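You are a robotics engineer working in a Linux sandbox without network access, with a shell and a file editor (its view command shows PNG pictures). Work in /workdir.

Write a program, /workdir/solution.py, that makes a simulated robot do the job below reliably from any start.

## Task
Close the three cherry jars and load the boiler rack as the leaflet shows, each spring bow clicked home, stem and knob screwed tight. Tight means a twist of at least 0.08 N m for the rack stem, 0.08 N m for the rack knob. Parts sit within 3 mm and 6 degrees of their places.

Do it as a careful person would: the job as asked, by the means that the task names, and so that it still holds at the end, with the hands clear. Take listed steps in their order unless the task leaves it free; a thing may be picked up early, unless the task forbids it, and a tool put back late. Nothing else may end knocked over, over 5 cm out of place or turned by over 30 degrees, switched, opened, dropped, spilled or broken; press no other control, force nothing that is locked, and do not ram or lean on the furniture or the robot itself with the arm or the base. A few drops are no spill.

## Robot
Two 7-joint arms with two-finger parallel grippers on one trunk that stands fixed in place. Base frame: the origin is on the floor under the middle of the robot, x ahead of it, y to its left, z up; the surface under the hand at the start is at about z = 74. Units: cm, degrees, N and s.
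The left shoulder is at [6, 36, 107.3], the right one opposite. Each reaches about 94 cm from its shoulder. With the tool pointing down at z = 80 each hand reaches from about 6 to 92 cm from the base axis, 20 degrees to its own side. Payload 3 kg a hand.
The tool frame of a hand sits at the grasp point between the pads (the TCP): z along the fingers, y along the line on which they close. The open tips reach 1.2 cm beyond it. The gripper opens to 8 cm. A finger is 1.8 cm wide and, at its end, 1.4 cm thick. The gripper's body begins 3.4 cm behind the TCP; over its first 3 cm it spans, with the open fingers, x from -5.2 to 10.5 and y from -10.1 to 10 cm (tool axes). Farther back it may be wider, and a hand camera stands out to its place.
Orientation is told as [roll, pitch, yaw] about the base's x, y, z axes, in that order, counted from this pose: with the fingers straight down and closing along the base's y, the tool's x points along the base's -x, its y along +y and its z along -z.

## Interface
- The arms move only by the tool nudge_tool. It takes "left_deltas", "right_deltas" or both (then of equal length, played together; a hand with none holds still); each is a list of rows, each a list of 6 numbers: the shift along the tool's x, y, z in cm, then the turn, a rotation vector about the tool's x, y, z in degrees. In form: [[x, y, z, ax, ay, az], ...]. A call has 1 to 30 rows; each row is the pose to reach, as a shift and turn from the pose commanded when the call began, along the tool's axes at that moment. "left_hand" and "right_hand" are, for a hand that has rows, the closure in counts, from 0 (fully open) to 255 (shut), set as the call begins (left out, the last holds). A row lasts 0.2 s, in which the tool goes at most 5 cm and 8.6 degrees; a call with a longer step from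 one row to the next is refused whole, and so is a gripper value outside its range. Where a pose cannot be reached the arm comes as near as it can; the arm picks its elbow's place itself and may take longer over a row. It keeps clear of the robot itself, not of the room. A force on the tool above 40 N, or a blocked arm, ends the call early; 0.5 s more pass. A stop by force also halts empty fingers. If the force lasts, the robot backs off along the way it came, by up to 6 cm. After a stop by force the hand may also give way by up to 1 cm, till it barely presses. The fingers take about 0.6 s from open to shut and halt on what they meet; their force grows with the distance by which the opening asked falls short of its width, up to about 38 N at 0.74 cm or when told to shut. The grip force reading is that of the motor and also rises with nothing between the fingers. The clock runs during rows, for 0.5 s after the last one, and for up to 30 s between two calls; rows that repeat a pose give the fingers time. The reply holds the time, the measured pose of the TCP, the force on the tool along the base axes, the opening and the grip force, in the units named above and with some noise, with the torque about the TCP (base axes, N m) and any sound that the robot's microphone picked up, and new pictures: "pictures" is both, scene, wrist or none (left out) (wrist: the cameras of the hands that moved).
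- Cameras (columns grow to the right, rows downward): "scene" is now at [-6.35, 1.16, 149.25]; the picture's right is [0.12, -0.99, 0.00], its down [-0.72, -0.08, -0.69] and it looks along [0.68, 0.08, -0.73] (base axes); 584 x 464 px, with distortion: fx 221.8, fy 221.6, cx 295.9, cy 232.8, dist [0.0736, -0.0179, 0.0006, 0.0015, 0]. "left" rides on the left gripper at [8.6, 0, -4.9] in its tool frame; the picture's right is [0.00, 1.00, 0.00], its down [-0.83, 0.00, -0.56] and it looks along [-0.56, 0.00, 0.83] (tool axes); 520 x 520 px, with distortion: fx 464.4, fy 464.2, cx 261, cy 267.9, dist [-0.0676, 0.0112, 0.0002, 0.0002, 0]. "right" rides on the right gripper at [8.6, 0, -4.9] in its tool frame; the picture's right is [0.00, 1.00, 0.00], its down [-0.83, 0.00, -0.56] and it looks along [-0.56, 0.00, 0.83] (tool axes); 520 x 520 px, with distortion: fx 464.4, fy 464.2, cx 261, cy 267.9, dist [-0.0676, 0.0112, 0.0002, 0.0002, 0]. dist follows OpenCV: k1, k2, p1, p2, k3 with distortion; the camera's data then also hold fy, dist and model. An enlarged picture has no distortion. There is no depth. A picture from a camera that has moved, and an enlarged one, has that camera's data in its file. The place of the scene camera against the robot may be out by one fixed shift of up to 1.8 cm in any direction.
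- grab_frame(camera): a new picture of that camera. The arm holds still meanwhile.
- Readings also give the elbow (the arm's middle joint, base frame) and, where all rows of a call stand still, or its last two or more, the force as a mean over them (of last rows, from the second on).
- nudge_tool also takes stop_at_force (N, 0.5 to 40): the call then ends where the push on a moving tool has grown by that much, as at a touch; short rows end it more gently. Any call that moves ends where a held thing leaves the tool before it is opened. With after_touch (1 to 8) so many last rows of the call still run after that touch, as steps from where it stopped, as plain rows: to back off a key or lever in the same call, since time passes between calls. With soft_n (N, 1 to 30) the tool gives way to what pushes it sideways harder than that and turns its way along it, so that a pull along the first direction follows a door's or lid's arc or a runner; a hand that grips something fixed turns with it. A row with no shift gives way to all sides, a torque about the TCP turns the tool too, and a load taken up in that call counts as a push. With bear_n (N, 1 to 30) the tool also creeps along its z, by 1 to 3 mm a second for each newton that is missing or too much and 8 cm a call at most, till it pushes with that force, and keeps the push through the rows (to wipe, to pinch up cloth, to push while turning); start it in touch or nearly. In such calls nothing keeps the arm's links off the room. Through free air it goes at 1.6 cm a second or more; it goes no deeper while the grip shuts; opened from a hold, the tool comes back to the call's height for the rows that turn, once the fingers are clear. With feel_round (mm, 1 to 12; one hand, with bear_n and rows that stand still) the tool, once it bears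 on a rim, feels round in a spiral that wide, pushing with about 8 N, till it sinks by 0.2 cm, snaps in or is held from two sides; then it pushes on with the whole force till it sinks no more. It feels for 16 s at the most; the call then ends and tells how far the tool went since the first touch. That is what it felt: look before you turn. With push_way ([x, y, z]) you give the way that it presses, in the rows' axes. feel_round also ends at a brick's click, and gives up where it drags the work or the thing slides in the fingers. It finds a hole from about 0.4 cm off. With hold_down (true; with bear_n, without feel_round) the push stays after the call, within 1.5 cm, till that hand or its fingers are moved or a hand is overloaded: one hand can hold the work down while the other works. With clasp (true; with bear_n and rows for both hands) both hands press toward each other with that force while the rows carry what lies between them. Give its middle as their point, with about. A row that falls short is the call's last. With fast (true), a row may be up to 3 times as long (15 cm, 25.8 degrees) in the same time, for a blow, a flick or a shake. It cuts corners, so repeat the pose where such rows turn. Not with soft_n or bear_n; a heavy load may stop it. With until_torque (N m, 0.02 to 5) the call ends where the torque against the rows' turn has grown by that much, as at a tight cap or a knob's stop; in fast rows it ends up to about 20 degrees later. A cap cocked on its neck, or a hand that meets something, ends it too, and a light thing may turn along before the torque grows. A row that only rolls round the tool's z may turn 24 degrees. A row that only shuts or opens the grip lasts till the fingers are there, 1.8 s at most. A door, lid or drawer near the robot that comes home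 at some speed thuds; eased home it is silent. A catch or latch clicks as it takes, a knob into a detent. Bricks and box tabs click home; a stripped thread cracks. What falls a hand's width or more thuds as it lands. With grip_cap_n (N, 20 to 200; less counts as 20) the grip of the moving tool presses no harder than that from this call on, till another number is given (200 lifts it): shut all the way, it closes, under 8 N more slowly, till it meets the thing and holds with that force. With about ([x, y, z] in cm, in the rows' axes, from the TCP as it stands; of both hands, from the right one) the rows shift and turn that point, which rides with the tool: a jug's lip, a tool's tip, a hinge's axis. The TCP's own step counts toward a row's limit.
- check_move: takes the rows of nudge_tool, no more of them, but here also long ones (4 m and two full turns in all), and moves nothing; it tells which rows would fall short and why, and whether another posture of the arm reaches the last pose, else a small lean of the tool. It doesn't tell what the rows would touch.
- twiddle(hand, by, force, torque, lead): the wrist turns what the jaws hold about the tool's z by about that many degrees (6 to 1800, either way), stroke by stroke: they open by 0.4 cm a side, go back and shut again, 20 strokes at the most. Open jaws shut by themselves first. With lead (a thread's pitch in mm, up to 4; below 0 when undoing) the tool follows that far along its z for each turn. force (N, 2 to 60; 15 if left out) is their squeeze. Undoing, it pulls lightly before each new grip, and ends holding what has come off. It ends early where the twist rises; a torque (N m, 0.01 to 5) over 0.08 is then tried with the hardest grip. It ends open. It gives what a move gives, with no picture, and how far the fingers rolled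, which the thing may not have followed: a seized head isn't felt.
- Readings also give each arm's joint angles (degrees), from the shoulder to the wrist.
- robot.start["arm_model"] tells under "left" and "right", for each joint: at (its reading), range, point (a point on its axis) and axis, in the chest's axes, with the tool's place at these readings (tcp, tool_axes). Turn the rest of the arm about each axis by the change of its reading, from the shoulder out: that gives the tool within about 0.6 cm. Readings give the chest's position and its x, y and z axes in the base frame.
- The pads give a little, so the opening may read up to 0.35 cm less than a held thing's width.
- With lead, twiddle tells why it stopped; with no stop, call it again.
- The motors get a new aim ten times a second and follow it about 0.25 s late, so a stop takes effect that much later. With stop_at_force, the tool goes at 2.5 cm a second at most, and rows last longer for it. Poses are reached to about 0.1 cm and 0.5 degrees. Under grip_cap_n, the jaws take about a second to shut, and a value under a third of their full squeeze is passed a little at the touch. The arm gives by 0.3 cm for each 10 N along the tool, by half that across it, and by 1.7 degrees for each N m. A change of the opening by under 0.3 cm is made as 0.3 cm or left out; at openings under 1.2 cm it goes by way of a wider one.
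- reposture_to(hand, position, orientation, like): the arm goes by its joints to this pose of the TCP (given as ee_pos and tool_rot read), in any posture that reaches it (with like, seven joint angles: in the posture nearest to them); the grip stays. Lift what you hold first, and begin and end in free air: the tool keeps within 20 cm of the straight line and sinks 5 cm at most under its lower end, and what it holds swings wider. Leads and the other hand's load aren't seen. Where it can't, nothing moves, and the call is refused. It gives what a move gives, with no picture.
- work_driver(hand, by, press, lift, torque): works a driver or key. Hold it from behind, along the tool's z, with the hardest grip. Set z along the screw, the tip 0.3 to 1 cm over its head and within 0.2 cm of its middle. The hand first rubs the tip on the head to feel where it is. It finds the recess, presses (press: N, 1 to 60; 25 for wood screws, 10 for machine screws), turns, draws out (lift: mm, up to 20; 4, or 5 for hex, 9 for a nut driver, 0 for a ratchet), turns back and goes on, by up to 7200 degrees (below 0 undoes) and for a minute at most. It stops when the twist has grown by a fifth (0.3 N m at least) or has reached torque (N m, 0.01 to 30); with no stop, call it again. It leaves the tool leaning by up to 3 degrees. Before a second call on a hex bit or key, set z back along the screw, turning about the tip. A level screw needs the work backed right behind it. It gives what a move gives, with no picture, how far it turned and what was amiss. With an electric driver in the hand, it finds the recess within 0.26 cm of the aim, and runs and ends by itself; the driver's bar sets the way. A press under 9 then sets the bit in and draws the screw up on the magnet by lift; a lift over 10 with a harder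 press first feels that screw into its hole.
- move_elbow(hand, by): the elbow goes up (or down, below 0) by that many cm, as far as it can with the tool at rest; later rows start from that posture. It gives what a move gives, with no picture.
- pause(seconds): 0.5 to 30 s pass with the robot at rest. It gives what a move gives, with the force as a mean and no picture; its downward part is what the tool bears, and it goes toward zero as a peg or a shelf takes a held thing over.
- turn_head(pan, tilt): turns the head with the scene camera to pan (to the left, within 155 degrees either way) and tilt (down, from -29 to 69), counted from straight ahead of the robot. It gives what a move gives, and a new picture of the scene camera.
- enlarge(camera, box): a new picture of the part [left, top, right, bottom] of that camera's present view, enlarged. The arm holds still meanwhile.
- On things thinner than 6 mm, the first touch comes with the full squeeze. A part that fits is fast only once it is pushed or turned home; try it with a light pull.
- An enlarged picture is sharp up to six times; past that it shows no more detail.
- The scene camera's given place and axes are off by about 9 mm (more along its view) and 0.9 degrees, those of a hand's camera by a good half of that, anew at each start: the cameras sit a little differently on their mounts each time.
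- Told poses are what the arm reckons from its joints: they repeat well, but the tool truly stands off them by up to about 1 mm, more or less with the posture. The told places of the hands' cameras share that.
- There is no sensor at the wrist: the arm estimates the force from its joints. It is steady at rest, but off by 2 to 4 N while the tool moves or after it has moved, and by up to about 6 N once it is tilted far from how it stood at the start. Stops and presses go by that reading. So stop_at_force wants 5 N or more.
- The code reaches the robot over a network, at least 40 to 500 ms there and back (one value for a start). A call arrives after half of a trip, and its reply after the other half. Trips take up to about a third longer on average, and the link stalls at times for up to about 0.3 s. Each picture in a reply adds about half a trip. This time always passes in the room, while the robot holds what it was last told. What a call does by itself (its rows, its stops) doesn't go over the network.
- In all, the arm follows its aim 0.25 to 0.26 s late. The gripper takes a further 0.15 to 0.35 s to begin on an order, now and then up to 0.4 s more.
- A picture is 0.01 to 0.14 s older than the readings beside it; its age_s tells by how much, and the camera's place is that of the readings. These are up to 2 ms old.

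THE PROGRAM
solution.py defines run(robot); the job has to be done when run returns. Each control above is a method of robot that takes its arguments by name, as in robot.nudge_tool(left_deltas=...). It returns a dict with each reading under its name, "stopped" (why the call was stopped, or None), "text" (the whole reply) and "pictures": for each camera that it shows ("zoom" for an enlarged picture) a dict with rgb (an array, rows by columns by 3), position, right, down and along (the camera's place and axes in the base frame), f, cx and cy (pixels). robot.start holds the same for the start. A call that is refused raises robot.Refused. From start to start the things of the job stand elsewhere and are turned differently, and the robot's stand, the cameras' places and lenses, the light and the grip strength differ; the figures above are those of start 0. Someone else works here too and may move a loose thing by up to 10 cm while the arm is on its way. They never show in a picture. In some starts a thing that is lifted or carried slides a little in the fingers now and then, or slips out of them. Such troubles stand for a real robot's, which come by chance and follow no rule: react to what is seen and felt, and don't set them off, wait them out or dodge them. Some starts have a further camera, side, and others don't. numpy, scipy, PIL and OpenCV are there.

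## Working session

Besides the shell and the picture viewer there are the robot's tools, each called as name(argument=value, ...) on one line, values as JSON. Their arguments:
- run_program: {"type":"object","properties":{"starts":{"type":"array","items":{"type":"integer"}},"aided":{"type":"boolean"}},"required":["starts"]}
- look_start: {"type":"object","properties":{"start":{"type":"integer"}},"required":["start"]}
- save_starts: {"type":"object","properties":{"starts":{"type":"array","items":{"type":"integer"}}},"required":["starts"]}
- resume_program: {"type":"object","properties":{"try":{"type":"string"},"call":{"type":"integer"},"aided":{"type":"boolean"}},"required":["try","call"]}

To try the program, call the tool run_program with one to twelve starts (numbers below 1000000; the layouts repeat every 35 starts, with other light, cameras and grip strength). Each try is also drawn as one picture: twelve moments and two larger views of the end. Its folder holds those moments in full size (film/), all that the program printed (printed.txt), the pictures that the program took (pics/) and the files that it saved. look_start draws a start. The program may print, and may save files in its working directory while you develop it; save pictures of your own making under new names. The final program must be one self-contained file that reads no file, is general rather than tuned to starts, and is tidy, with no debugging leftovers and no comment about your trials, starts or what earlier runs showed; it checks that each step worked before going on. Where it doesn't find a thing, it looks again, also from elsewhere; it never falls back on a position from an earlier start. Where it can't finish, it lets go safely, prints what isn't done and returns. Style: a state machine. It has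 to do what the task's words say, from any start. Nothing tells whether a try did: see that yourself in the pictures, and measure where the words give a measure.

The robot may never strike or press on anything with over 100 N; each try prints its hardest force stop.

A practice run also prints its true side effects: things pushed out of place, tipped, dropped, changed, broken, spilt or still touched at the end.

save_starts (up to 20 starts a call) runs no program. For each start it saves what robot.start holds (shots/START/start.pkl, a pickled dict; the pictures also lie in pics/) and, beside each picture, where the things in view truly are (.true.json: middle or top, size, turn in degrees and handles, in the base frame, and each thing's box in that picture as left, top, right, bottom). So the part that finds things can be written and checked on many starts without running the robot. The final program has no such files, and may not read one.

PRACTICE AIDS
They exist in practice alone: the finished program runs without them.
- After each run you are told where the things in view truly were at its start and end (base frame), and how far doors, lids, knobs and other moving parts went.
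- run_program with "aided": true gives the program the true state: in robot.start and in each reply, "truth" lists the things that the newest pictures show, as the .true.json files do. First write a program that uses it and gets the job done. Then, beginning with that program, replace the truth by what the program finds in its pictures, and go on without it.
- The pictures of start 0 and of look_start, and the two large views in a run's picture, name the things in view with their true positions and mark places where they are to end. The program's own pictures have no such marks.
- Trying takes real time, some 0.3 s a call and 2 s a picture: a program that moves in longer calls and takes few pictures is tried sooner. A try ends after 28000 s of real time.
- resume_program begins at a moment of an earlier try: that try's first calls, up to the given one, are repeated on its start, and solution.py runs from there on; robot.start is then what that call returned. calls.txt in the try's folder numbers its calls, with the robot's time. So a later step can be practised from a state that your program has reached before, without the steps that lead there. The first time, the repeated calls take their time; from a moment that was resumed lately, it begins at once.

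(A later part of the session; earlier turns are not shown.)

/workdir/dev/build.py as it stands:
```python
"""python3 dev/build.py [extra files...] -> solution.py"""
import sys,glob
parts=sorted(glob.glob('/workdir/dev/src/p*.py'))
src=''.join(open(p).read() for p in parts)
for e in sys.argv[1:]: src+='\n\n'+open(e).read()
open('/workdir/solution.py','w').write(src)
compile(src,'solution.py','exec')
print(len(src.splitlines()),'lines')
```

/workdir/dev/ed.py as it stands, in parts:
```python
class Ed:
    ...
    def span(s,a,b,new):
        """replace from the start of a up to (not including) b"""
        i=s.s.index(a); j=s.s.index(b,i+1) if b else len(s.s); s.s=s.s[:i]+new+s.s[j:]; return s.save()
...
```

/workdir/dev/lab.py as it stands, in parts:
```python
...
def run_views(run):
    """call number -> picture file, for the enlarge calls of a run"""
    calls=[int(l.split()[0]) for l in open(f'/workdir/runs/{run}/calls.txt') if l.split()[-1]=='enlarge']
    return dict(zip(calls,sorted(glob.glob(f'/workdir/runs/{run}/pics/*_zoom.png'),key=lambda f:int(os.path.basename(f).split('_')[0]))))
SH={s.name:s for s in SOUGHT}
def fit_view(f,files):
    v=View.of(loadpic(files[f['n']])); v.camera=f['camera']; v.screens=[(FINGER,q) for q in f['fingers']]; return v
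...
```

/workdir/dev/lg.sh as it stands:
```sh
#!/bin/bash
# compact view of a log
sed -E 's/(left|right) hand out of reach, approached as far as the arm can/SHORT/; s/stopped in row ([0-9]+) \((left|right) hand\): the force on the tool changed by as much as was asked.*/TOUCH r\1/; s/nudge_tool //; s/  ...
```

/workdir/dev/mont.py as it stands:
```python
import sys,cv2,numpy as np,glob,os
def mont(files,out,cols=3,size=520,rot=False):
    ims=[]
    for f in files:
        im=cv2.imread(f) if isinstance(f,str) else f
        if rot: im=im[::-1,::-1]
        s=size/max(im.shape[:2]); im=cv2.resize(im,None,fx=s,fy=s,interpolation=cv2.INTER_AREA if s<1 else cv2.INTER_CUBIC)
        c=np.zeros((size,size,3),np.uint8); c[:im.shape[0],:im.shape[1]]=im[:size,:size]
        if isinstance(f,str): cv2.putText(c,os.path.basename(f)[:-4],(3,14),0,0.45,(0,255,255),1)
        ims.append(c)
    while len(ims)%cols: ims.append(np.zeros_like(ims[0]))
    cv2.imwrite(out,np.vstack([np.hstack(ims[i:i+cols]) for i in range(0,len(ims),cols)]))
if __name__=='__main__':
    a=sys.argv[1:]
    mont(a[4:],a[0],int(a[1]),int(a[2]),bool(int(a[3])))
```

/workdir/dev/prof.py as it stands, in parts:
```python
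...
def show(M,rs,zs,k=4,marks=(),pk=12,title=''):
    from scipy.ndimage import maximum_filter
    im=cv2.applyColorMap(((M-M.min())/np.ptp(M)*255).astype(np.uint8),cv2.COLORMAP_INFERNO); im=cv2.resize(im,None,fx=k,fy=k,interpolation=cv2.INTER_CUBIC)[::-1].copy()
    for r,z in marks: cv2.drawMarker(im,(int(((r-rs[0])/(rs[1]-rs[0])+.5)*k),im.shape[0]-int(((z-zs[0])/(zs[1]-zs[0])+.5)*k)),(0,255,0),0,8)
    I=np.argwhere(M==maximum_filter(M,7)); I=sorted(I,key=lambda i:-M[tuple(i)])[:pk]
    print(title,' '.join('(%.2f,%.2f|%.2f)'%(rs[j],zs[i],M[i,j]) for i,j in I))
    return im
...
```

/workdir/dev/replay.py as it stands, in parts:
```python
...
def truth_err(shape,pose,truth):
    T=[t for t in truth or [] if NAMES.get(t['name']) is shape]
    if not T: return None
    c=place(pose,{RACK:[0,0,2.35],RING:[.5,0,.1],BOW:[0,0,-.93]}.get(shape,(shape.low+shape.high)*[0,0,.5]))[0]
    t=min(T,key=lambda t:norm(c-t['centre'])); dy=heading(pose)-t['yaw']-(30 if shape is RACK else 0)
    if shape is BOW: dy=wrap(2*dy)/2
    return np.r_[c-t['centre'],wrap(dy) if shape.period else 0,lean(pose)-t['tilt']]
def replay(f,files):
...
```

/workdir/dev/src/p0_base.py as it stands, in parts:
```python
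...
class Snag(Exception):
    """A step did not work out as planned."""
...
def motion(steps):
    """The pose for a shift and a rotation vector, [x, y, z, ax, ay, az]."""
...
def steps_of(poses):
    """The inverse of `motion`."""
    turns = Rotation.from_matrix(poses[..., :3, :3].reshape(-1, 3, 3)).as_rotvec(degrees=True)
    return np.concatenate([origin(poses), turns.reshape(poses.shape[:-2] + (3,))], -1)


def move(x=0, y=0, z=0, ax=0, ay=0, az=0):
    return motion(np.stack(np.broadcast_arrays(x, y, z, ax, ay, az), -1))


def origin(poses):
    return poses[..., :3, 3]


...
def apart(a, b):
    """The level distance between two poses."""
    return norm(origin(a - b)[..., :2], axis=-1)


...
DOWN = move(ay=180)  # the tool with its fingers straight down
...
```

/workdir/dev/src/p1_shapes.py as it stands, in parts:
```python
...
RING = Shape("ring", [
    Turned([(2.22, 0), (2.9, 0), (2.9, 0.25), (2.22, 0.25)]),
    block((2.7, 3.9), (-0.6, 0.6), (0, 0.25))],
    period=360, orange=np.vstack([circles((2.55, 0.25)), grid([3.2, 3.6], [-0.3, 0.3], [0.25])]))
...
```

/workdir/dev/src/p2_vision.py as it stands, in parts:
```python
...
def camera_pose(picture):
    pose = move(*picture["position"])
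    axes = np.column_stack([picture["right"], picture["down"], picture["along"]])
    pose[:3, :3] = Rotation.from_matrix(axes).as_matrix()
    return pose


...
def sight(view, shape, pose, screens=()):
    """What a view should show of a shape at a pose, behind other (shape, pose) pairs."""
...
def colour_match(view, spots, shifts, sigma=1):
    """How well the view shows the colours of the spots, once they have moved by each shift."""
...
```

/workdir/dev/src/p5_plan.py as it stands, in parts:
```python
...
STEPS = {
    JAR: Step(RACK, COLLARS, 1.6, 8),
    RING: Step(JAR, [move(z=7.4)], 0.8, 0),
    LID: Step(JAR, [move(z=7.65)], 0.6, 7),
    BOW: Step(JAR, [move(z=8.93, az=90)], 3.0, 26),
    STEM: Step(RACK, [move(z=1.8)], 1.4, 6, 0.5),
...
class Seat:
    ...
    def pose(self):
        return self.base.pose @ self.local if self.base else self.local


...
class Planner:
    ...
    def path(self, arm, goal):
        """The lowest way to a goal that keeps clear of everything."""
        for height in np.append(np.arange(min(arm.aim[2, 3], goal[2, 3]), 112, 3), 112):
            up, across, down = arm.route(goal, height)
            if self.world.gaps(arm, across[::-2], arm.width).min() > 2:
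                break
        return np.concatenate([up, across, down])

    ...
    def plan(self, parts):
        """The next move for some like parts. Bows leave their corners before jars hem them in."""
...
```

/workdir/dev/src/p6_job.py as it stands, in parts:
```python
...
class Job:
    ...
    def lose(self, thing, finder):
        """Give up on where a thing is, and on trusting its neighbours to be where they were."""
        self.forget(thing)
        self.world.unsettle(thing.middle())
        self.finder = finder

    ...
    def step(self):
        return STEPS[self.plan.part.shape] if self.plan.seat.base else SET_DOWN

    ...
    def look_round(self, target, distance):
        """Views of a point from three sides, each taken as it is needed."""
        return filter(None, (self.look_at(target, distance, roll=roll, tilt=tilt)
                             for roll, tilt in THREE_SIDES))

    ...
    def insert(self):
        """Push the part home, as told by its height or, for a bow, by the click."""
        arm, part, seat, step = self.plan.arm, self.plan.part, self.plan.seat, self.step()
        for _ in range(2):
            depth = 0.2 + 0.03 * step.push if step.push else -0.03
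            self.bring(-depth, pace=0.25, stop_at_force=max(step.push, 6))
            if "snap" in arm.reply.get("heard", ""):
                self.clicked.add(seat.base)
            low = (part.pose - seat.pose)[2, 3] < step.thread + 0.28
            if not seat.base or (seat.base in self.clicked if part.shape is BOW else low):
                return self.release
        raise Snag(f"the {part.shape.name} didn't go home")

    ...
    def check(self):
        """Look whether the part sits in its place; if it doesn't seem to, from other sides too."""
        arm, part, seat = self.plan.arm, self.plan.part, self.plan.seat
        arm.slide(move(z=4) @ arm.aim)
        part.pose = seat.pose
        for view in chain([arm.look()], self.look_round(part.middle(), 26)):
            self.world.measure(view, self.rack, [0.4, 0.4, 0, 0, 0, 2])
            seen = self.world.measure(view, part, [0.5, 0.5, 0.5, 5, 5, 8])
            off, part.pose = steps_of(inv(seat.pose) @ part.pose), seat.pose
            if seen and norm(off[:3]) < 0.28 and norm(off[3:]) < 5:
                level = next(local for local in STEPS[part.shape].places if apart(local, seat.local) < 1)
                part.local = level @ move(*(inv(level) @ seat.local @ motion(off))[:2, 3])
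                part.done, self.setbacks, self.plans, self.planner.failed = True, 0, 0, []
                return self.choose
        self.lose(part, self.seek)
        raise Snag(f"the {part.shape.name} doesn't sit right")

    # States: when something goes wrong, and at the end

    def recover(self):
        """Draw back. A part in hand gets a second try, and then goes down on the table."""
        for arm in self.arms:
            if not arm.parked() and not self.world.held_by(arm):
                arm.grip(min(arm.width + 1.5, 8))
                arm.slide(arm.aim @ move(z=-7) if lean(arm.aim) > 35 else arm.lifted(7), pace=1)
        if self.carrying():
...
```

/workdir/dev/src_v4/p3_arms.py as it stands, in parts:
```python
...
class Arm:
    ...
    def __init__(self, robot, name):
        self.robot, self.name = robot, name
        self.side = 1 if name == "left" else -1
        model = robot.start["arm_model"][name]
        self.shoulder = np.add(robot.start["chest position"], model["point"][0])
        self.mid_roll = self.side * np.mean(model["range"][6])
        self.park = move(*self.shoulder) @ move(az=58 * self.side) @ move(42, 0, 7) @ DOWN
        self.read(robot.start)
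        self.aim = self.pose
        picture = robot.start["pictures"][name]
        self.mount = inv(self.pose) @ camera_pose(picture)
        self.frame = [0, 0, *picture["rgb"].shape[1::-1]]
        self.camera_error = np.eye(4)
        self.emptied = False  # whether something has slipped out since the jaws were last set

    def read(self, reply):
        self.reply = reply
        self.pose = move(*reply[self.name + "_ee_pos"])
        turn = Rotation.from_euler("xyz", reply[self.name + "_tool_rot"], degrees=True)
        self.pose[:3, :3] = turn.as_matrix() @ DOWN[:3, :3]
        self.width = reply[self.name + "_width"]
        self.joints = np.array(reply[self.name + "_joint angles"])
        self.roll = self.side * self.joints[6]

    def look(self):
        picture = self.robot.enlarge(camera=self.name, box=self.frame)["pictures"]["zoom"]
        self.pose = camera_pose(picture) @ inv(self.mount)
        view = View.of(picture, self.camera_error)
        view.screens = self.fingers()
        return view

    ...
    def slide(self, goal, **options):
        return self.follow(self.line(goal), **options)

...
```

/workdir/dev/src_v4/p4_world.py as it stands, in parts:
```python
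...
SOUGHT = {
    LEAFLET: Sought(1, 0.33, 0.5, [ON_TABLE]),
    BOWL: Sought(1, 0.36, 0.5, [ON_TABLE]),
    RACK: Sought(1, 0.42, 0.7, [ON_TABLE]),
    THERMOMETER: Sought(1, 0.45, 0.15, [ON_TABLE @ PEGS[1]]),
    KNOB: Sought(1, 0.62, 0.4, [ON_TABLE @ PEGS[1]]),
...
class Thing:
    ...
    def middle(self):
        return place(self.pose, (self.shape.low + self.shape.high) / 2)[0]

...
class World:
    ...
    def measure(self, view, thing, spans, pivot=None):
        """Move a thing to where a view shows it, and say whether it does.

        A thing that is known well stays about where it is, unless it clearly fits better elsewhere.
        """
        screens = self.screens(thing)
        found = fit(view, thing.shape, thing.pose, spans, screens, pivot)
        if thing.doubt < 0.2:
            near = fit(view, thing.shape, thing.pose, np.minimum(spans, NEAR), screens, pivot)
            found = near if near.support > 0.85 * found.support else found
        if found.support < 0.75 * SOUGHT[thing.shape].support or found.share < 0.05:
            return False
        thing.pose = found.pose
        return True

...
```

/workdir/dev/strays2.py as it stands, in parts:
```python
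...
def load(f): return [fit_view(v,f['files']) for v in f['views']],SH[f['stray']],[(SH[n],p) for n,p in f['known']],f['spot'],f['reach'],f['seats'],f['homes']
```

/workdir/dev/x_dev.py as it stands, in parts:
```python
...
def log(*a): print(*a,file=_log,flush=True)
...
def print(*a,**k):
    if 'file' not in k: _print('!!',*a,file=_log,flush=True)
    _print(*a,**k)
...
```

```bash
cd /workdir; cat > /tmp/t2.py <<'E'
exec(open('/workdir/dev/lab.py').read())
def P(r,h):
    p=move(*r[h+'_ee_pos']); p[:3,:3]=Rotation.from_euler('xyz',r[h+'_tool_rot'],degrees=True).as_matrix()@DOWN[:3,:3]; return p
for run in sys.argv[1:]:
    F=pickle.load(open(f'/workdir/runs/{run}/fits.pkl','rb')); C=pickle.load(open(f'/workdir/runs/{run}/calls.pkl','rb'))['calls']; D={'left':[],'right':[]}
    for f in F:
        if f.get('held') and f['state']=='carry':
            r=[c for c in C if c[0]<f['n']][-1][3]; h=min(D,key=lambda h:norm(origin(P(r,h)-f['pivot'])))
            D[h].append(np.r_[f['n'],steps_of(inv(P(r,h))@f['pivot']),origin(f['pivot']-P(r,h)),r[h+'_tool_rot'][2]])
    for h in D:
        if D[h]:
            A=np.array(D[h]); print(run,h,'mean',A[:,1:10].mean(0),'sd',A[:,1:10].std(0))
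            if len(sys.argv)==2: print(A[::2])
E
python3 /tmp/t2.py 036_start141;  python3 /tmp/t2.py 036_start{89,74,142,147,148,150,153}
```

```text
036_start141 left mean [-0.07  0.09  0.   -0.12 -0.01  0.04  0.01 -0.09  0.  ] sd [0.05 0.05 0.02 0.08 0.08 0.06 0.07 0.07 0.02]
[[ 151.     -0.08    0.02   -0.04   -0.09   -0.07    0.05    0.07   -0.05    0.04  -53.2 ]
 [ 183.     -0.11    0.03    0.02   -0.02   -0.02    0.06    0.1    -0.06   -0.02  -45.8 ]
 [ 189.     -0.07    0.03   -0.02   -0.07   -0.12   -0.03    0.07   -0.03    0.02  -45.4 ]
 [ 209.      0.      0.05    0.01    0.04    0.05    0.02   -0.02    0.05   -0.01   14.3 ]
 [ 233.      0.04    0.07    0.03    0.01    0.05    0.01   -0.08   -0.01   -0.03   65.4 ]
 [ 256.     -0.06    0.18   -0.     -0.25    0.07    0.03   -0.04   -0.19    0.   -175.3 ]
 [ 262.     -0.06    0.16    0.01   -0.17    0.09    0.04   -0.05   -0.16   -0.01 -174.8 ]
 [ 288.     -0.1     0.02    0.01   -0.1    -0.03    0.03    0.08   -0.07   -0.01  -55.5 ]
 [ 309.     -0.09    0.12   -0.04   -0.28   -0.02    0.24    0.04   -0.15    0.04 -128.3 ]
 [ 315.     -0.14    0.14   -0.01   -0.18   -0.04   -0.03    0.02   -0.2     0.01 -128.5 ]
 [ 335.     -0.09    0.04   -0.02   -0.08   -0.1     0.02    0.07   -0.07    0.02  -68.1 ]
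 [ 355.     -0.1     0.09    0.01   -0.15   -0.06   -0.03    0.05   -0.13    0.   -113.2 ]
 [ 361.     -0.11    0.09    0.03   -0.18   -0.05    0.      0.03   -0.14   -0.01 -113.1 ]
 [ 371.     -0.1     0.12    0.04   -0.18   -0.06    0.06    0.04   -0.15   -0.02 -121.  ]
 [ 380.     -0.02    0.15   -0.01   -0.11    0.12    0.27   -0.12   -0.09    0.02  134.8 ]
 [ 386.     -0.02    0.14    0.03   -0.12    0.14    0.05   -0.11   -0.08   -0.03  135.2 ]]
036_start141 right mean [ 0.06  0.02  0.01 -0.01  0.1   0.01 -0.05 -0.04 -0.  ] sd [0.01 0.01 0.   0.04 0.05 0.03 0.01 0.02 0.01]
[[ 69.     0.06   0.04   0.02   0.07   0.1   -0.03  -0.07  -0.02  -0.02  48.3 ]
 [110.     0.07   0.01   0.    -0.05   0.14   0.02  -0.03  -0.06   0.01  67.9 ]]
036_start89 left mean [-0.04  0.08  0.01  0.03  0.05  0.03  0.01 -0.07 -0.02] sd [0.02 0.04 0.02 0.04 0.03 0.03 0.04 0.06 0.02]
036_start89 right mean [ 0.03  0.01  0.01  0.06  0.03  0.01  0.   -0.04 -0.01] sd [0.01 0.02 0.02 0.04 0.03 0.04 0.01 0.02 0.02]
036_start74 left mean [-0.07 -0.01 -0.03 -0.05 -0.06 -0.01 -0.07 -0.01  0.03] sd [0.03 0.03 0.02 0.04 0.04 0.03 0.02 0.03 0.02]
036_start74 right mean [ 0.    0.06 -0.01 -0.03  0.04  0.01 -0.05 -0.02  0.01] sd [0.02 0.03 0.02 0.05 0.04 0.03 0.03 0.03 0.02]
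036_start142 left mean [-0.04  0.   -0.03  0.09 -0.05 -0.   -0.04 -0.03  0.03] sd [0.05 0.04 0.02 0.09 0.05 0.06 0.04 0.05 0.02]
036_start142 right mean [-0.01  0.05 -0.03  0.06 -0.1  -0.04 -0.03 -0.02  0.03] sd [0.02 0.02 0.02 0.08 0.06 0.03 0.02 0.04 0.01]
036_start147 left mean [ 0.08  0.05 -0.02 -0.01 -0.03 -0.06  0.09  0.    0.02] sd [0.05 0.06 0.02 0.03 0.03 0.03 0.06 0.05 0.02]
036_start147 right mean [ 0.03  0.01  0.01  0.01 -0.02 -0.03  0.04  0.02 -0.01] sd [0.03 0.04 0.02 0.04 0.03 0.03 0.03 0.03 0.02]
036_start148 left mean [-0.1   0.04 -0.01 -0.02  0.03 -0.04 -0.03 -0.08  0.01] sd [0.04 0.04 0.02 0.04 0.04 0.03 0.06 0.06 0.02]
036_start148 right mean [ 0.01  0.04  0.   -0.03  0.1   0.01 -0.01 -0.05  0.  ] sd [0.02 0.03 0.01 0.03 0.03 0.04 0.02 0.02 0.01]
036_start150 left mean [-0.03  0.11 -0.01  0.02 -0.09 -0.01  0.05 -0.09  0.  ] sd [0.05 0.06 0.02 0.04 0.04 0.09 0.05 0.07 0.02]
036_start150 right mean [ 0.04  0.03 -0.   -0.04 -0.01 -0.    0.02 -0.02  0.01] sd [0.03 0.03 0.02 0.06 0.03 0.03 0.04 0.04 0.02]
036_start153 left mean [-0.04 -0.02  0.02 -0.05  0.06 -0.06 -0.05 -0.02 -0.02] sd [0.04 0.04 0.03 0.05 0.06 0.11 0.04 0.04 0.03]
036_start153 right mean [-0.01  0.02  0.01  0.01  0.12 -0.02 -0.01 -0.01 -0.01] sd [0.02 0.03 0.01 0.04 0.1  0.03 0.02 0.03 0.01]
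```

```bash
cd /workdir; cat > dev/checks.py <<'E'
"""list the checks of runs that took more than one view"""
import sys,re,glob
n=0
for f in sys.argv[1:]:
    L=open(f+'/log.txt').read().split('\n'); i=0
    while i<len(L):
        if L[i].endswith(' check'):
            j=i+1; rows=[]
            while j<len(L) and not L[j].startswith('['):
                if ' rack ' not in L[j] and 'sup=' in L[j] or '!!' in L[j]: rows.append(re.sub(r' +',' ',L[j]).replace('0.','.').replace('moved=','mv'))
                j+=1
            n+=1
            if len(rows)>1: print(f[5:]); print('\n'.join(rows))
        i+=1
print(n,'checks')
E
python3 dev/checks.py runs/036_* runs/035_* runs/033_start{70,73,75,81} | cut -c1-140; dev/lg.sh runs/036_start150/log.txt | grep -B7 -A0 "go home" | grep -vE "rack ok" | cut -c1-140
```

```text
036_start141
 [269] ring ok sup=.77/.46W sh=1.00 mv[-.01 -.24 .36] err=[-.03 -.05 -.16] dyaw=-.2 tilt=9.0/10
 [272] ring ok sup=.80/.82 sh=1.00 mv[ .04 -.21 -.01] err=[ . -.06 -.51] dyaw=.3 tilt=.1/10
241 checks
 [175] jar ok sup=.60/.60 sh=.80 mv[0. 0. 0.] err=[-.02 -.08 -0.] tilt=.0/0
 [178] held ring ok sup=.78/.79 sh=.98 mv[.01 -.01 -0.] err=[0. -.12 -.08] dyaw=.2 tilt=.2/0
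 [178] jar ok sup=.61/.61 sh=.80 mv[-0. 0. -0.] err=[-0. -.07 -0.] tilt=.0/0
[180] t=539.5 insert
 [181] left p=[53.24, 5.3, 83.68] F=[.7, -.8, -1.2] w=1.08 TOUCH r9
!! insert: the ring didn't go home
--
 [319] jar ok sup=.51/.51 sh=.71 mv[-0. -.03 -0.] err=[-.01 -.11 -0.] tilt=.0/0
 [322] held lid ok sup=.49/.49 sh=.81 mv[-0. -.01 .01] err=[-.02 -.07 .18] tilt=.8/179
 [322] jar ok sup=.46/.46 sh=.73 mv[-.03 -.04 0.] err=[-.01 -.18 -0.] tilt=.0/0
[323] t=951.5 insert
 [324] left p=[57.08, 18.09, 84.85] F=[.5, -.8, .1] w=5.69 TOUCH r6
 [325] left p=[57.09, 18.08, 84.84] F=[.7, .1, .0] w=5.69 TOUCH r3
!! insert: the lid didn't go home
--
 [328] jar ok sup=.50/.50 sh=.74 mv[.04 .04 -0.] err=[0. -.14 -0.] tilt=.0/0
 [331] held lid ok sup=.49/.58 sh=.81 mv[.01 -0. -0.] err=[-.03 -.07 .12] tilt=.3/180
 [331] jar ok sup=.46/.46 sh=.76 mv[-.02 -.04 0.] err=[-0. -.19 -0.] tilt=.0/0
[332] t=969.4 insert
 [333] left p=[57.13, 18.05, 84.85] F=[1.1, .9, .4] w=5.69 TOUCH r7
 [334] left p=[57.08, 18.09, 84.84] F=[.2, -.2, .0] w=5.69 TOUCH r3
!! insert: the lid didn't go home
--
 [620] stem ok sup=.70/.70 sh=.89 mv[0. 0. 0.] err=[-.07 -.12 -0.] tilt=.0/0
 [623] held knob ok sup=.69/.68 sh=.68 mv[0. 0. 0.] err=[.03 -.06 .06] tilt=.2/0
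 [623] stem ok sup=.70/.70 sh=.89 mv[-0. 0. 0.] err=[-.07 -.12 -0.] tilt=.0/0
[625] t=1803.8 insert
 [626] left p=[58.98, 12.69, 93.19] F=[.2, -.2, .5] w=3.82 TOUCH r7
 [627] left p=[58.92, 12.72, 93.15] F=[-.3, -.3, -1.1] w=3.82 TOUCH r3
!! insert: the knob didn't go home
--
 [636] stem ok sup=.66/.66 sh=.89 mv[0. 0. -0.] err=[-0. -.12 0.] tilt=.0/0
 [639] held knob ok sup=.70/.69 sh=.68 mv[0. .01 .01] err=[-.01 -.05 .05] tilt=.2/1
 [639] stem ok sup=.59/.59 sh=.90 mv[-0. -.01 0.] err=[-0. -.12 0.] tilt=.0/0
[640] t=1828.2 insert
 [641] left p=[58.88, 12.71, 93.15] F=[-.1, .0, .7] w=3.82 TOUCH r7
 [642] left p=[58.89, 12.69, 93.17] F=[1.4, -.7, .5] w=3.82 TOUCH r3
!! insert: the knob didn't go home
```

```bash
cd /workdir; dev/lg.sh runs/036_start141/log.txt | awk '/\[366\] t=980.8 carry/{p=1} p' | grep -v "rack ok" | cut -c1-150; dev/lg.sh runs/036_start150/log.txt | awk '/left the tool/{n++} n==1{c++; if(c<16) print}' | cut -c1-150
```

```text
[366] t=980.8 carry
 [368] held lid ok sup=.63/.63 sh=.97 mv[0. 0. 0.] err=[-.05 -.06 .04] tilt=.2/0
 [368] jar ok sup=.45/.45 sh=.79 mv[.01 -0. 0.] err=[-.03 -.05 -0.] tilt=.0/0
 [371] held lid ok sup=.58/.58 sh=.97 mv[-0. -0. -0.] err=[.04 -.08 .02] tilt=.2/0
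 [371] jar ok sup=.43/.43 sh=.77 mv[0. -0. -0.] err=[-.02 -.02 -0.] tilt=.0/0
 [374] held lid ok sup=.58/.58 sh=.97 mv[0. 0. 0.] err=[.05 -.08 .05] tilt=.2/0
 [374] jar ok sup=.42/.42 sh=.78 mv[-.01 -.02 0.] err=[-.03 -.06 -0.] tilt=.0/0
[375] t=995.5 insert
 [376] left p=[56.14, 6.07, 85.17] F=[1.2, .9, 1.8] w=5.67 TOUCH r7
 [377] left p=[56.11, 6.06, 85.17] F=[1.1, .2, 1.4] w=5.67 TOUCH r3
!! insert: the lid didn't go home
[377] t=998.8 recover
[378] t=1001.0 carry
 [380] held lid ok sup=.63/.63 sh=.97 mv[.03 -.02 -.01] err=[-.02 -.08 -.09] tilt=1.4/0
 [383] held lid ok sup=.60/.60 sh=.97 mv[.01 -0. -.01] err=[.04 -.13 .02] tilt=.3/1
 [386] held lid ok sup=.62/.62 sh=.97 mv[-0. 0. -0.] err=[.07 -.07 -.01] tilt=.3/1
 [389] held lid ok sup=.61/.61 sh=.97 mv[0. -0. 0.] err=[.06 -.07 0.] tilt=.3/1
[391] t=1018.7 insert
 [392] left p=[35.93, -.08, 75.77] F=[1.9, -.1, 2.5] w=5.67 TOUCH r6
[392] t=1020.5 release
[394] t=1023.8 choose
[394] t=1023.8 review
 [397] ring ok sup=.54 sh=1.00 mv[.06 .11 -0.] err=[-8.34 -6.36 -0.] dyaw=120.5 tilt=.0/0
 [397] lid ok sup=.70 sh=1.00 mv[.04 -.03 -0.] err=[.05 -.08 .05] tilt=.0/0
 [397] lid ok sup=.71 sh=1.00 mv[.11 -.18 -0.] err=[.2 -.17 .05] tilt=.0/0
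[397] t=1028.8 choose
[397] t=1028.8 review
 [399] bow ok sup=.74 sh=1.00 mv[-.01 .06 0.] err=[-.03 -.04 -.05] dyaw=-.9 tilt=89.9/90
[399] t=1032.6 choose
[399] t=1032.6 seek
 [406] STRAY lid spot=[36. -0.] r=20 m=.66 at=[35.73 .02 73.93] up=1.00 err=[-.17 .01 -.27] tilt=.4/0 (7s)
 [407] elbow left off [20.5 16.77 11.23] roll 39 -> [5.41 3.15 .56] 10 moved [0. -.01 -.02 -.02 .12 -.12]
 [414] STRAY lid spot=[36. 0.] r=6 m=.62 at=[35.83 .05 74.7] up=-.98 err=[-.19 .04 -.69] tilt=11.2/0 (4s)
[414] t=1075.9 choose
!! No hand can get a lid to its place.
[414] t=1075.9 let_go
!! Not in place: 1 x lid, 3 x bow, 1 x stem, 1 x knob, 1 x thermometer.
cpu 369.021489285
 [271] right p=[57.18, -18.12, 81.55] F=[.1, 1.8, -1.0] w=.0 stopped in row 5 (right hand): the held thing left the tool; the commanded pose is now th
```

```bash
cd /workdir; cat > /tmp/e.py <<'E'
import sys; sys.path.insert(0,'/workdir/dev'); from ed import Ed
Ed('p3').rep("""        self.read(robot.start)
""","""        self.bias = np.eye(4)  # from the tool's told pose to the one that its camera's implies
        self.read(robot.start)
""").rep("""        self.pose = move(*reply[self.name + "_ee_pos"])
        turn = Rotation.from_euler("xyz", reply[self.name + "_tool_rot"], degrees=True)
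        self.pose[:3, :3] = turn.as_matrix() @ DOWN[:3, :3]
""","""        turn = Rotation.from_euler("xyz", reply[self.name + "_tool_rot"], degrees=True)
        self.pose = (move(*reply[self.name + "_ee_pos"], *turn.as_rotvec(degrees=True))
                     @ DOWN @ self.bias)
""").rep("""        self.pose = camera_pose(picture) @ inv(self.mount)
""","""        change = inv(self.pose) @ camera_pose(picture) @ inv(self.mount)
        self.pose, self.aim, self.bias = (pose @ change for pose in (self.pose, self.aim, self.bias))
""")
Ed('p6').span('''        """Look whether the part sits in its place; if it doesn't seem to''','''    # States: when something goes wrong''','''        """Look whether the part sits in its place, from other sides too if it doesn't show."""
        arm, part, seat = self.plan.arm, self.plan.part, self.plan.seat
        arm.slide(move(z=4) @ arm.aim)
        part.pose, off = seat.pose, np.full(6, np.inf)
        for view in chain([arm.look()], self.look_round(part.middle(), 26)):
            self.world.measure(view, self.rack, [0.4, 0.4, 0, 0, 0, 2])
            if self.world.measure(view, part, [0.5, 0.5, 0.5, 5, 5, 8]):
                off = steps_of(inv(seat.pose) @ part.pose)
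                break
        if norm(off[:3]) > 0.28 or norm(off[3:]) > 5:
            self.lose(part, self.seek)
            raise Snag(f"the {part.shape.name} doesn't sit right")
        level = next(local for local in STEPS[part.shape].places if apart(local, seat.local) < 1)
        part.local = level @ move(*(inv(level) @ seat.local @ motion(off))[:2, 3])
        part.done, self.setbacks, self.plans, self.planner.failed = True, 0, 0, []
        return self.choose

''').rep("< step.thread + 0.28","< step.thread + (0.28 if step.push else 0.16)")
E
python3 /tmp/e.py; cat dev/replay.py | head -30; grep -n "def fit_view" -A8 dev/lab.py
```

```text
"""python3 dev/replay.py out.pkl shapes runs... : redo the logged measure() calls"""
exec(open('/workdir/dev/lab.py').read())
def truth_err(shape,pose,truth):
    T=[t for t in truth or [] if NAMES.get(t['name']) is shape]
    if not T: return None
    c=place(pose,{RACK:[0,0,2.35],RING:[.5,0,.1],BOW:[0,0,-.93]}.get(shape,(shape.low+shape.high)*[0,0,.5]))[0]
    t=min(T,key=lambda t:norm(c-t['centre'])); dy=heading(pose)-t['yaw']-(30 if shape is RACK else 0)
    if shape is BOW: dy=wrap(2*dy)/2
    return np.r_[c-t['centre'],wrap(dy) if shape.period else 0,lean(pose)-t['tilt']]
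def replay(f,files):
    v=fit_view(f,files); W=World([Thing(SH[n],p,.1) for n,p in f['screens']]); t=Thing(SH[f['shape']],f['guess'],.1 if f['state'] not in('review','anchor') else 2); W.things.append(t)
    global fit
    got=[]; f0=fit
    def spy(*a,**k): got.append(f0(*a,**k)); return got[-1]
    fit=spy
    try: ok=W.measure(v,t,f['spans'],f['pivot'])
    finally: fit=f0
    g=next((g for g in got if norm(g.pose-t.pose)<1e-6),got[0])
    return ok,g,v
if __name__=='__main__':
    out=[]
    for r in sys.argv[3:]:
        r=os.path.basename(r); F=pickle.load(open(f'/workdir/runs/{r}/fits.pkl','rb')); files=run_views(r)
        for f in F[:260]:
            if f.get('shape') in sys.argv[2].split(',') and f['ok']:
                ok,g,_=replay(f,files); out.append((r,f['n'],f['shape'],f['state'],f['held'],ok,g.support,truth_err(SH[f['shape']],g.pose,f['truth']),f['support'],truth_err(SH[f['shape']],f['pose'],f['truth'])))
    pickle.dump(out,open(sys.argv[1],'wb'))
    for key in sorted({o[2:5] for o in out}):
        O=[o for o in out if o[2:5]==key and o[7] is not None]
        if not O: continue
46:def fit_view(f,files):
47-    v=View.of(loadpic(files[f['n']])); v.camera=f['camera']; v.screens=[(FINGER,q) for q in f['fingers']]; return v
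48-def load_table(run):
49-    l,c,f,ce=pickle.load(open(f'/workdir/runs/{run}/table.pkl','rb')); return View(l.astype(np.float32),c,f,ce)
50-def load_tiles(run):
51-    return [loadpic(f) for f in list(run_views(run).values())[:6]]
52-def load_world(run,i=-1):
53-    C=pickle.load(open(f'/workdir/runs/{run}/calls.pkl','rb'))
54-    class R: start=C['start']
```

```bash
cd /workdir; cat > /tmp/e.py <<'E'
import sys; sys.path.insert(0,'/workdir/dev'); from ed import Ed
Ed('p3').rep("rows = steps_of(inv(self.aim) @ poses).tolist()","rows = steps_of(self.bias @ inv(self.aim) @ poses @ inv(self.bias)).tolist()")
E
python3 /tmp/e.py; cat > /tmp/t3.py <<'E'
exec(open('/workdir/dev/replay.py').read().split("if __name__")[0])
R={}
for r in sys.argv[1:]:
    r=os.path.basename(r); F=pickle.load(open(f'/workdir/runs/{r}/fits.pkl','rb')); files=run_views(r)
    for f in F:
        if f.get('shape') in ('ring','lid','bow','knob','thermometer','stem','jar') and f['ok']:
            v=fit_view(f,files); sh=SH[f['shape']]; s=sight(v,sh,f['pose'],[(SH[n],p) for n,p in f['screens']]); c=colour_match(v,s.spots,np.eye(4)[None])[0]
            e=truth_err(sh,f['pose'],f['truth']); bad=e is None or norm(e[:3])>.45
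            R.setdefault((f['shape'],'held' if f['held'] else f['state']),[]).append((c,f['support'],bad,r[-3:],f['n']))
for k in sorted(R):
    g=np.array([x[:2] for x in R[k] if not x[2]])
    print(k,len(g),'col',np.percentile(g[:,0],[0,5,50]),'sup',np.percentile(g[:,1],[0,5,50]),'BAD',[('%.2f %.2f'%x[:2],)+x[3:] for x in R[k] if x[2]][:4])
E
OMP_NUM_THREADS=1 python3 /tmp/t3.py runs/036_* | sed 's/0\././g; s/ \+/ /g'
```

```text
('bow', 'check') 21 col [.02 .04 .13] sup [.59 .62 .66] BAD []
('bow', 'held') 108 col [.03 .09 .2 ] sup [.57 .63 .71] BAD []
('bow', 'locate') 68 col [.12 .19 .48] sup [.7 .72 .8 ] BAD [('.19 .50', '147', 436)]
('bow', 'review') 33 col [.41 .43 .6 ] sup [.55 .6 .7 ] BAD [('.49 .75', '150', 347)]
('jar', 'carry') 160 col [.02 .04 .22] sup [.38 .42 .52] BAD []
('jar', 'check') 24 col [.26 .28 .41] sup [.48 .48 .56] BAD []
('jar', 'held') 57 col [.06 .07 .25] sup [.43 .45 .53] BAD []
('jar', 'locate') 49 col [.13 .21 .4 ] sup [.48 .49 .58] BAD []
('jar', 'review') 27 col [.2 .23 .55] sup [.5 .51 .58] BAD []
('knob', 'check') 7 col [.6 .61 .68] sup [.64 .64 .67] BAD []
('knob', 'held') 28 col [.51 .53 .63] sup [.63 .63 .68] BAD []
('knob', 'locate') 16 col [.56 .57 .63] sup [.67 .71 .77] BAD []
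('knob', 'review') 9 col [.55 .57 .65] sup [.72 .72 .78] BAD []
('lid', 'check') 23 col [. . .02] sup [.54 .6 .67] BAD []
('lid', 'held') 69 col [. .02 .28] sup [.4 .48 .65] BAD []
('lid', 'locate') 54 col [.18 .38 .8 ] sup [.51 .53 .63] BAD [('.23 .84', '150', 366), ('.33 .79', '150', 368)]
('lid', 'review') 32 col [. . .74] sup [.45 .53 .65] BAD [('.00 .60', '150', 347), ('.57 .59', '153', 44)]
('ring', 'check') 24 col [.63 .86 .97] sup [.73 .74 .82] BAD [('1.00 .80', '141', 272)]
('ring', 'held') 53 col [.25 .32 .63] sup [.71 .73 .78] BAD []
('ring', 'locate') 48 col [.49 .67 .92] sup [.8 .8 .83] BAD []
('ring', 'review') 27 col [.93 .97 1. ] sup [.69 .71 .78] BAD [('.01 .54', '141', 397), ('.87 .79', '150', 347), ('.98 .80', '150', 347)]
('stem', 'carry') 26 col [.74 .77 .94] sup [.59 .6 .64] BAD []
('stem', 'check') 7 col [.39 .48 .77] sup [.56 .59 .68] BAD []
('stem', 'held') 14 col [.7 .73 .95] sup [.46 .55 .65] BAD []
('stem', 'locate') 14 col [.07 .09 .24] sup [.68 .7 .77] BAD []
('stem', 'review') 9 col [.32 .37 .53] sup [.63 .63 .66] BAD [('.39 .69', '150', 349)]
('thermometer', 'check') 7 col [.01 .02 .19] sup [.75 .75 .79] BAD []
('thermometer', 'held') 17 col [. . .08] sup [.59 .63 .72] BAD []
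('thermometer', 'locate') 14 col [.06 .08 .51] sup [.78 .78 .83] BAD []
('thermometer', 'review') 8 col [.12 .12 .3 ] sup [.71 .71 .77] BAD [('.47 .72', '153', 54)]
```

```bash
cd /workdir; cat > /tmp/e.py <<'E'
import sys; sys.path.insert(0,'/workdir/dev'); from ed import Ed
Ed('p4').rep("""        if found.support < 0.75 * SOUGHT[thing.shape].support or found.share < 0.05:
            return False
""","""        bare_rim = thing.shape is RING and found.colour < 0.1  # a jar's has the edges of a ring
        if bare_rim or found.support < 0.75 * SOUGHT[thing.shape].support or found.share < 0.05:
            return False
""")
E
python3 /tmp/e.py; dev/lg.sh runs/036_start150/log.txt | grep -E "^ \[(34[0-9]|36[0-9])\]" | cut -c1-150;  dev/lg.sh runs/036_start153/log.txt | grep -E "^ \[(44|54)\]" | cut -c1-150; for s in 147 148; do dev/lg.sh runs/036_start$s/log.txt | grep -B8 -A14 "isn't where" | grep -vE "rack ok|choose$" | cut -c1-150; done
```

```text
 [340] held lid ok sup=.72/.72 sh=.74 mv[-.01 0. .01] err=[-.11 -.08 .41] tilt=.1/176
 [342] left p=[36.12, -3.93, 75.51] F=[.0, .4, .5] w=5.69 TOUCH r5
 [347] rack ok sup=.64 sh=.73 mv[-.01 -.01 -0.] 
 [347] ring ok sup=.79 sh=1.00 mv[-.03 -.07 -0.] 
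 [347] ring ok sup=.80 sh=1.00 mv[.08 .08 -0.] 
 [347] lid ok sup=.60 sh=1.00 mv[-.05 .01 -0.] 
 [347] bow ok sup=.75 sh=.79 mv[.02 -.06 0.] 
 [349] stem ok sup=.69 sh=1.00 mv[.01 0. 0.] 
 [364] STRAY lid spot=[36. -4.] r=6 m=.54 at=[36.06 -4. 75.2] up=-1.00 (4s)
 [366] lid ok sup=.84/.84 sh=1.00 mv[0. .01 -0.] 
 [368] lid ok sup=.79/.79 sh=1.00 mv[.01 .02 -.01] 
 [44] lid ok sup=.73 sh=.84 mv[-1.27 .12 0.] err=[.02 -.01 -0.] tilt=.0/0
 [44] lid ok sup=.59 sh=.41 mv[-.95 -.28 0.] err=[.29 -.56 -0.] tilt=.0/0
 [44] bow stand ok sup=.66 sh=.70 mv[-.67 .51 0.] 
 [44] bow ok sup=.69 sh=1.00 mv[-.7 -.09 -0.] err=[.07 -.02 -0.] dyaw=1.4 tilt=90.0/90
 [54] thermometer ok sup=.72 sh=.60 mv[-.75 1.34 0.] err=[-.19 -.42 0.] tilt=.0/0
 [54] knob ok sup=.80 sh=1.00 mv[-.8 1.46 -0.] err=[.07 .11 -0.] tilt=.0/0
 [54] holder ok sup=.69 sh=.85 mv[-.61 1.63 -0.] 
 [54] stem ok sup=.68 sh=1.00 mv[-.77 1.34 -0.] err=[.07 .03 -0.] tilt=.0/0
 [54] jar ok sup=.56 sh=.66 mv[-1.03 1.56 -0.] err=[.11 -.01 -0.] tilt=.0/0
[432] t=1153.3 check
 [434] bow ok sup=.63/.63 sh=.96 mv[.03 .04 .07] err=[.01 -.03 -.03] dyaw=-.3 tilt=.1/0
 PLAN bow at [35.75 20.14 74.87] right cost=.6 tilt=23 roll=29 i=0 handover
[434] t=1154.5 locate
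 [436] bow ok sup=.50/.49 sh=1.00 mv[-.03 .02 -0.] err=[.18 .07 .62] dyaw=-.5 tilt=67.5/90
 [438] bow FAIL sup=.33/.35W sh=1.00 mv[.02 -.1 -.02] err=[.2 -.02 .61] dyaw=-.1 tilt=67.5/90
!! locate: the bow isn't where it was
[438] t=1162.2 recover
[440] t=1166.6 review
 [442] lid ok sup=.69 sh=1.00 mv[-.01 .01 -0.] err=[.04 .05 .05] tilt=.0/0
[442] t=1169.2 search
 missing []
[446] t=1174.4 review
 [448] bow ok sup=.61 sh=1.00 mv[.02 .03 -0.] err=[.21 -.06 -0.] dyaw=.1 tilt=90.0/90
 PLAN bow at [35.68 20.03 74.6] right cost=.3 tilt=0 roll=76 i=0 handover
[448] t=1177.0 locate
 [450] bow ok sup=.79/.79 sh=1.00 mv[-.11 .1 -.01] err=[.1 .04 -.01] dyaw=-.2 tilt=90.0/90
[55] t=159.2 review
 [57] thermometer ok sup=.79 sh=.86 mv[-1.29 .27 -0.] err=[-.06 -.12 -0.] tilt=.0/0
 PLAN bow at [87.17 -29.76 74.6] right cost=6.4 tilt=6 roll=117 i=72 DETOUR
[57] t=163.5 locate
 [62] bow ok sup=.83/.83 sh=1.00 mv[-.01 .03 -.02] err=[-.05 -.06 -.02] dyaw=-.4 tilt=90.0/90
 [64] bow FAIL sup=.16/.11W sh=.91 mv[.28 -.78 -0.] err=[1.93 6.27 -.02] dyaw=3.6 tilt=90.0/90
!! locate: the bow isn't where it was
[64] t=185.3 recover
[66] t=190.3 review
 [68] bow ok sup=.73 sh=1.00 mv[.03 -.02 0.] err=[-.02 .03 -0.] dyaw=-.3 tilt=90.0/90
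 [68] bow ok sup=.70 sh=1.00 mv[.06 .03 0.] err=[.06 .01 -0.] dyaw=.8 tilt=90.0/90
[68] t=192.4 review
 [70] bow stand ok sup=.78 sh=1.00 mv[-.06 .07 -0.] 
[70] t=195.8 search
 missing []
[73] t=202.9 review
 [75] bow ok sup=.67 sh=1.00 mv[.09 -0. -0.] err=[.05 -.06 -0.] dyaw=-.1 tilt=90.0/90
```

```bash
cd /workdir; python3 dev/build.py dev/x_dev.py
```

```text
2174 lines
```

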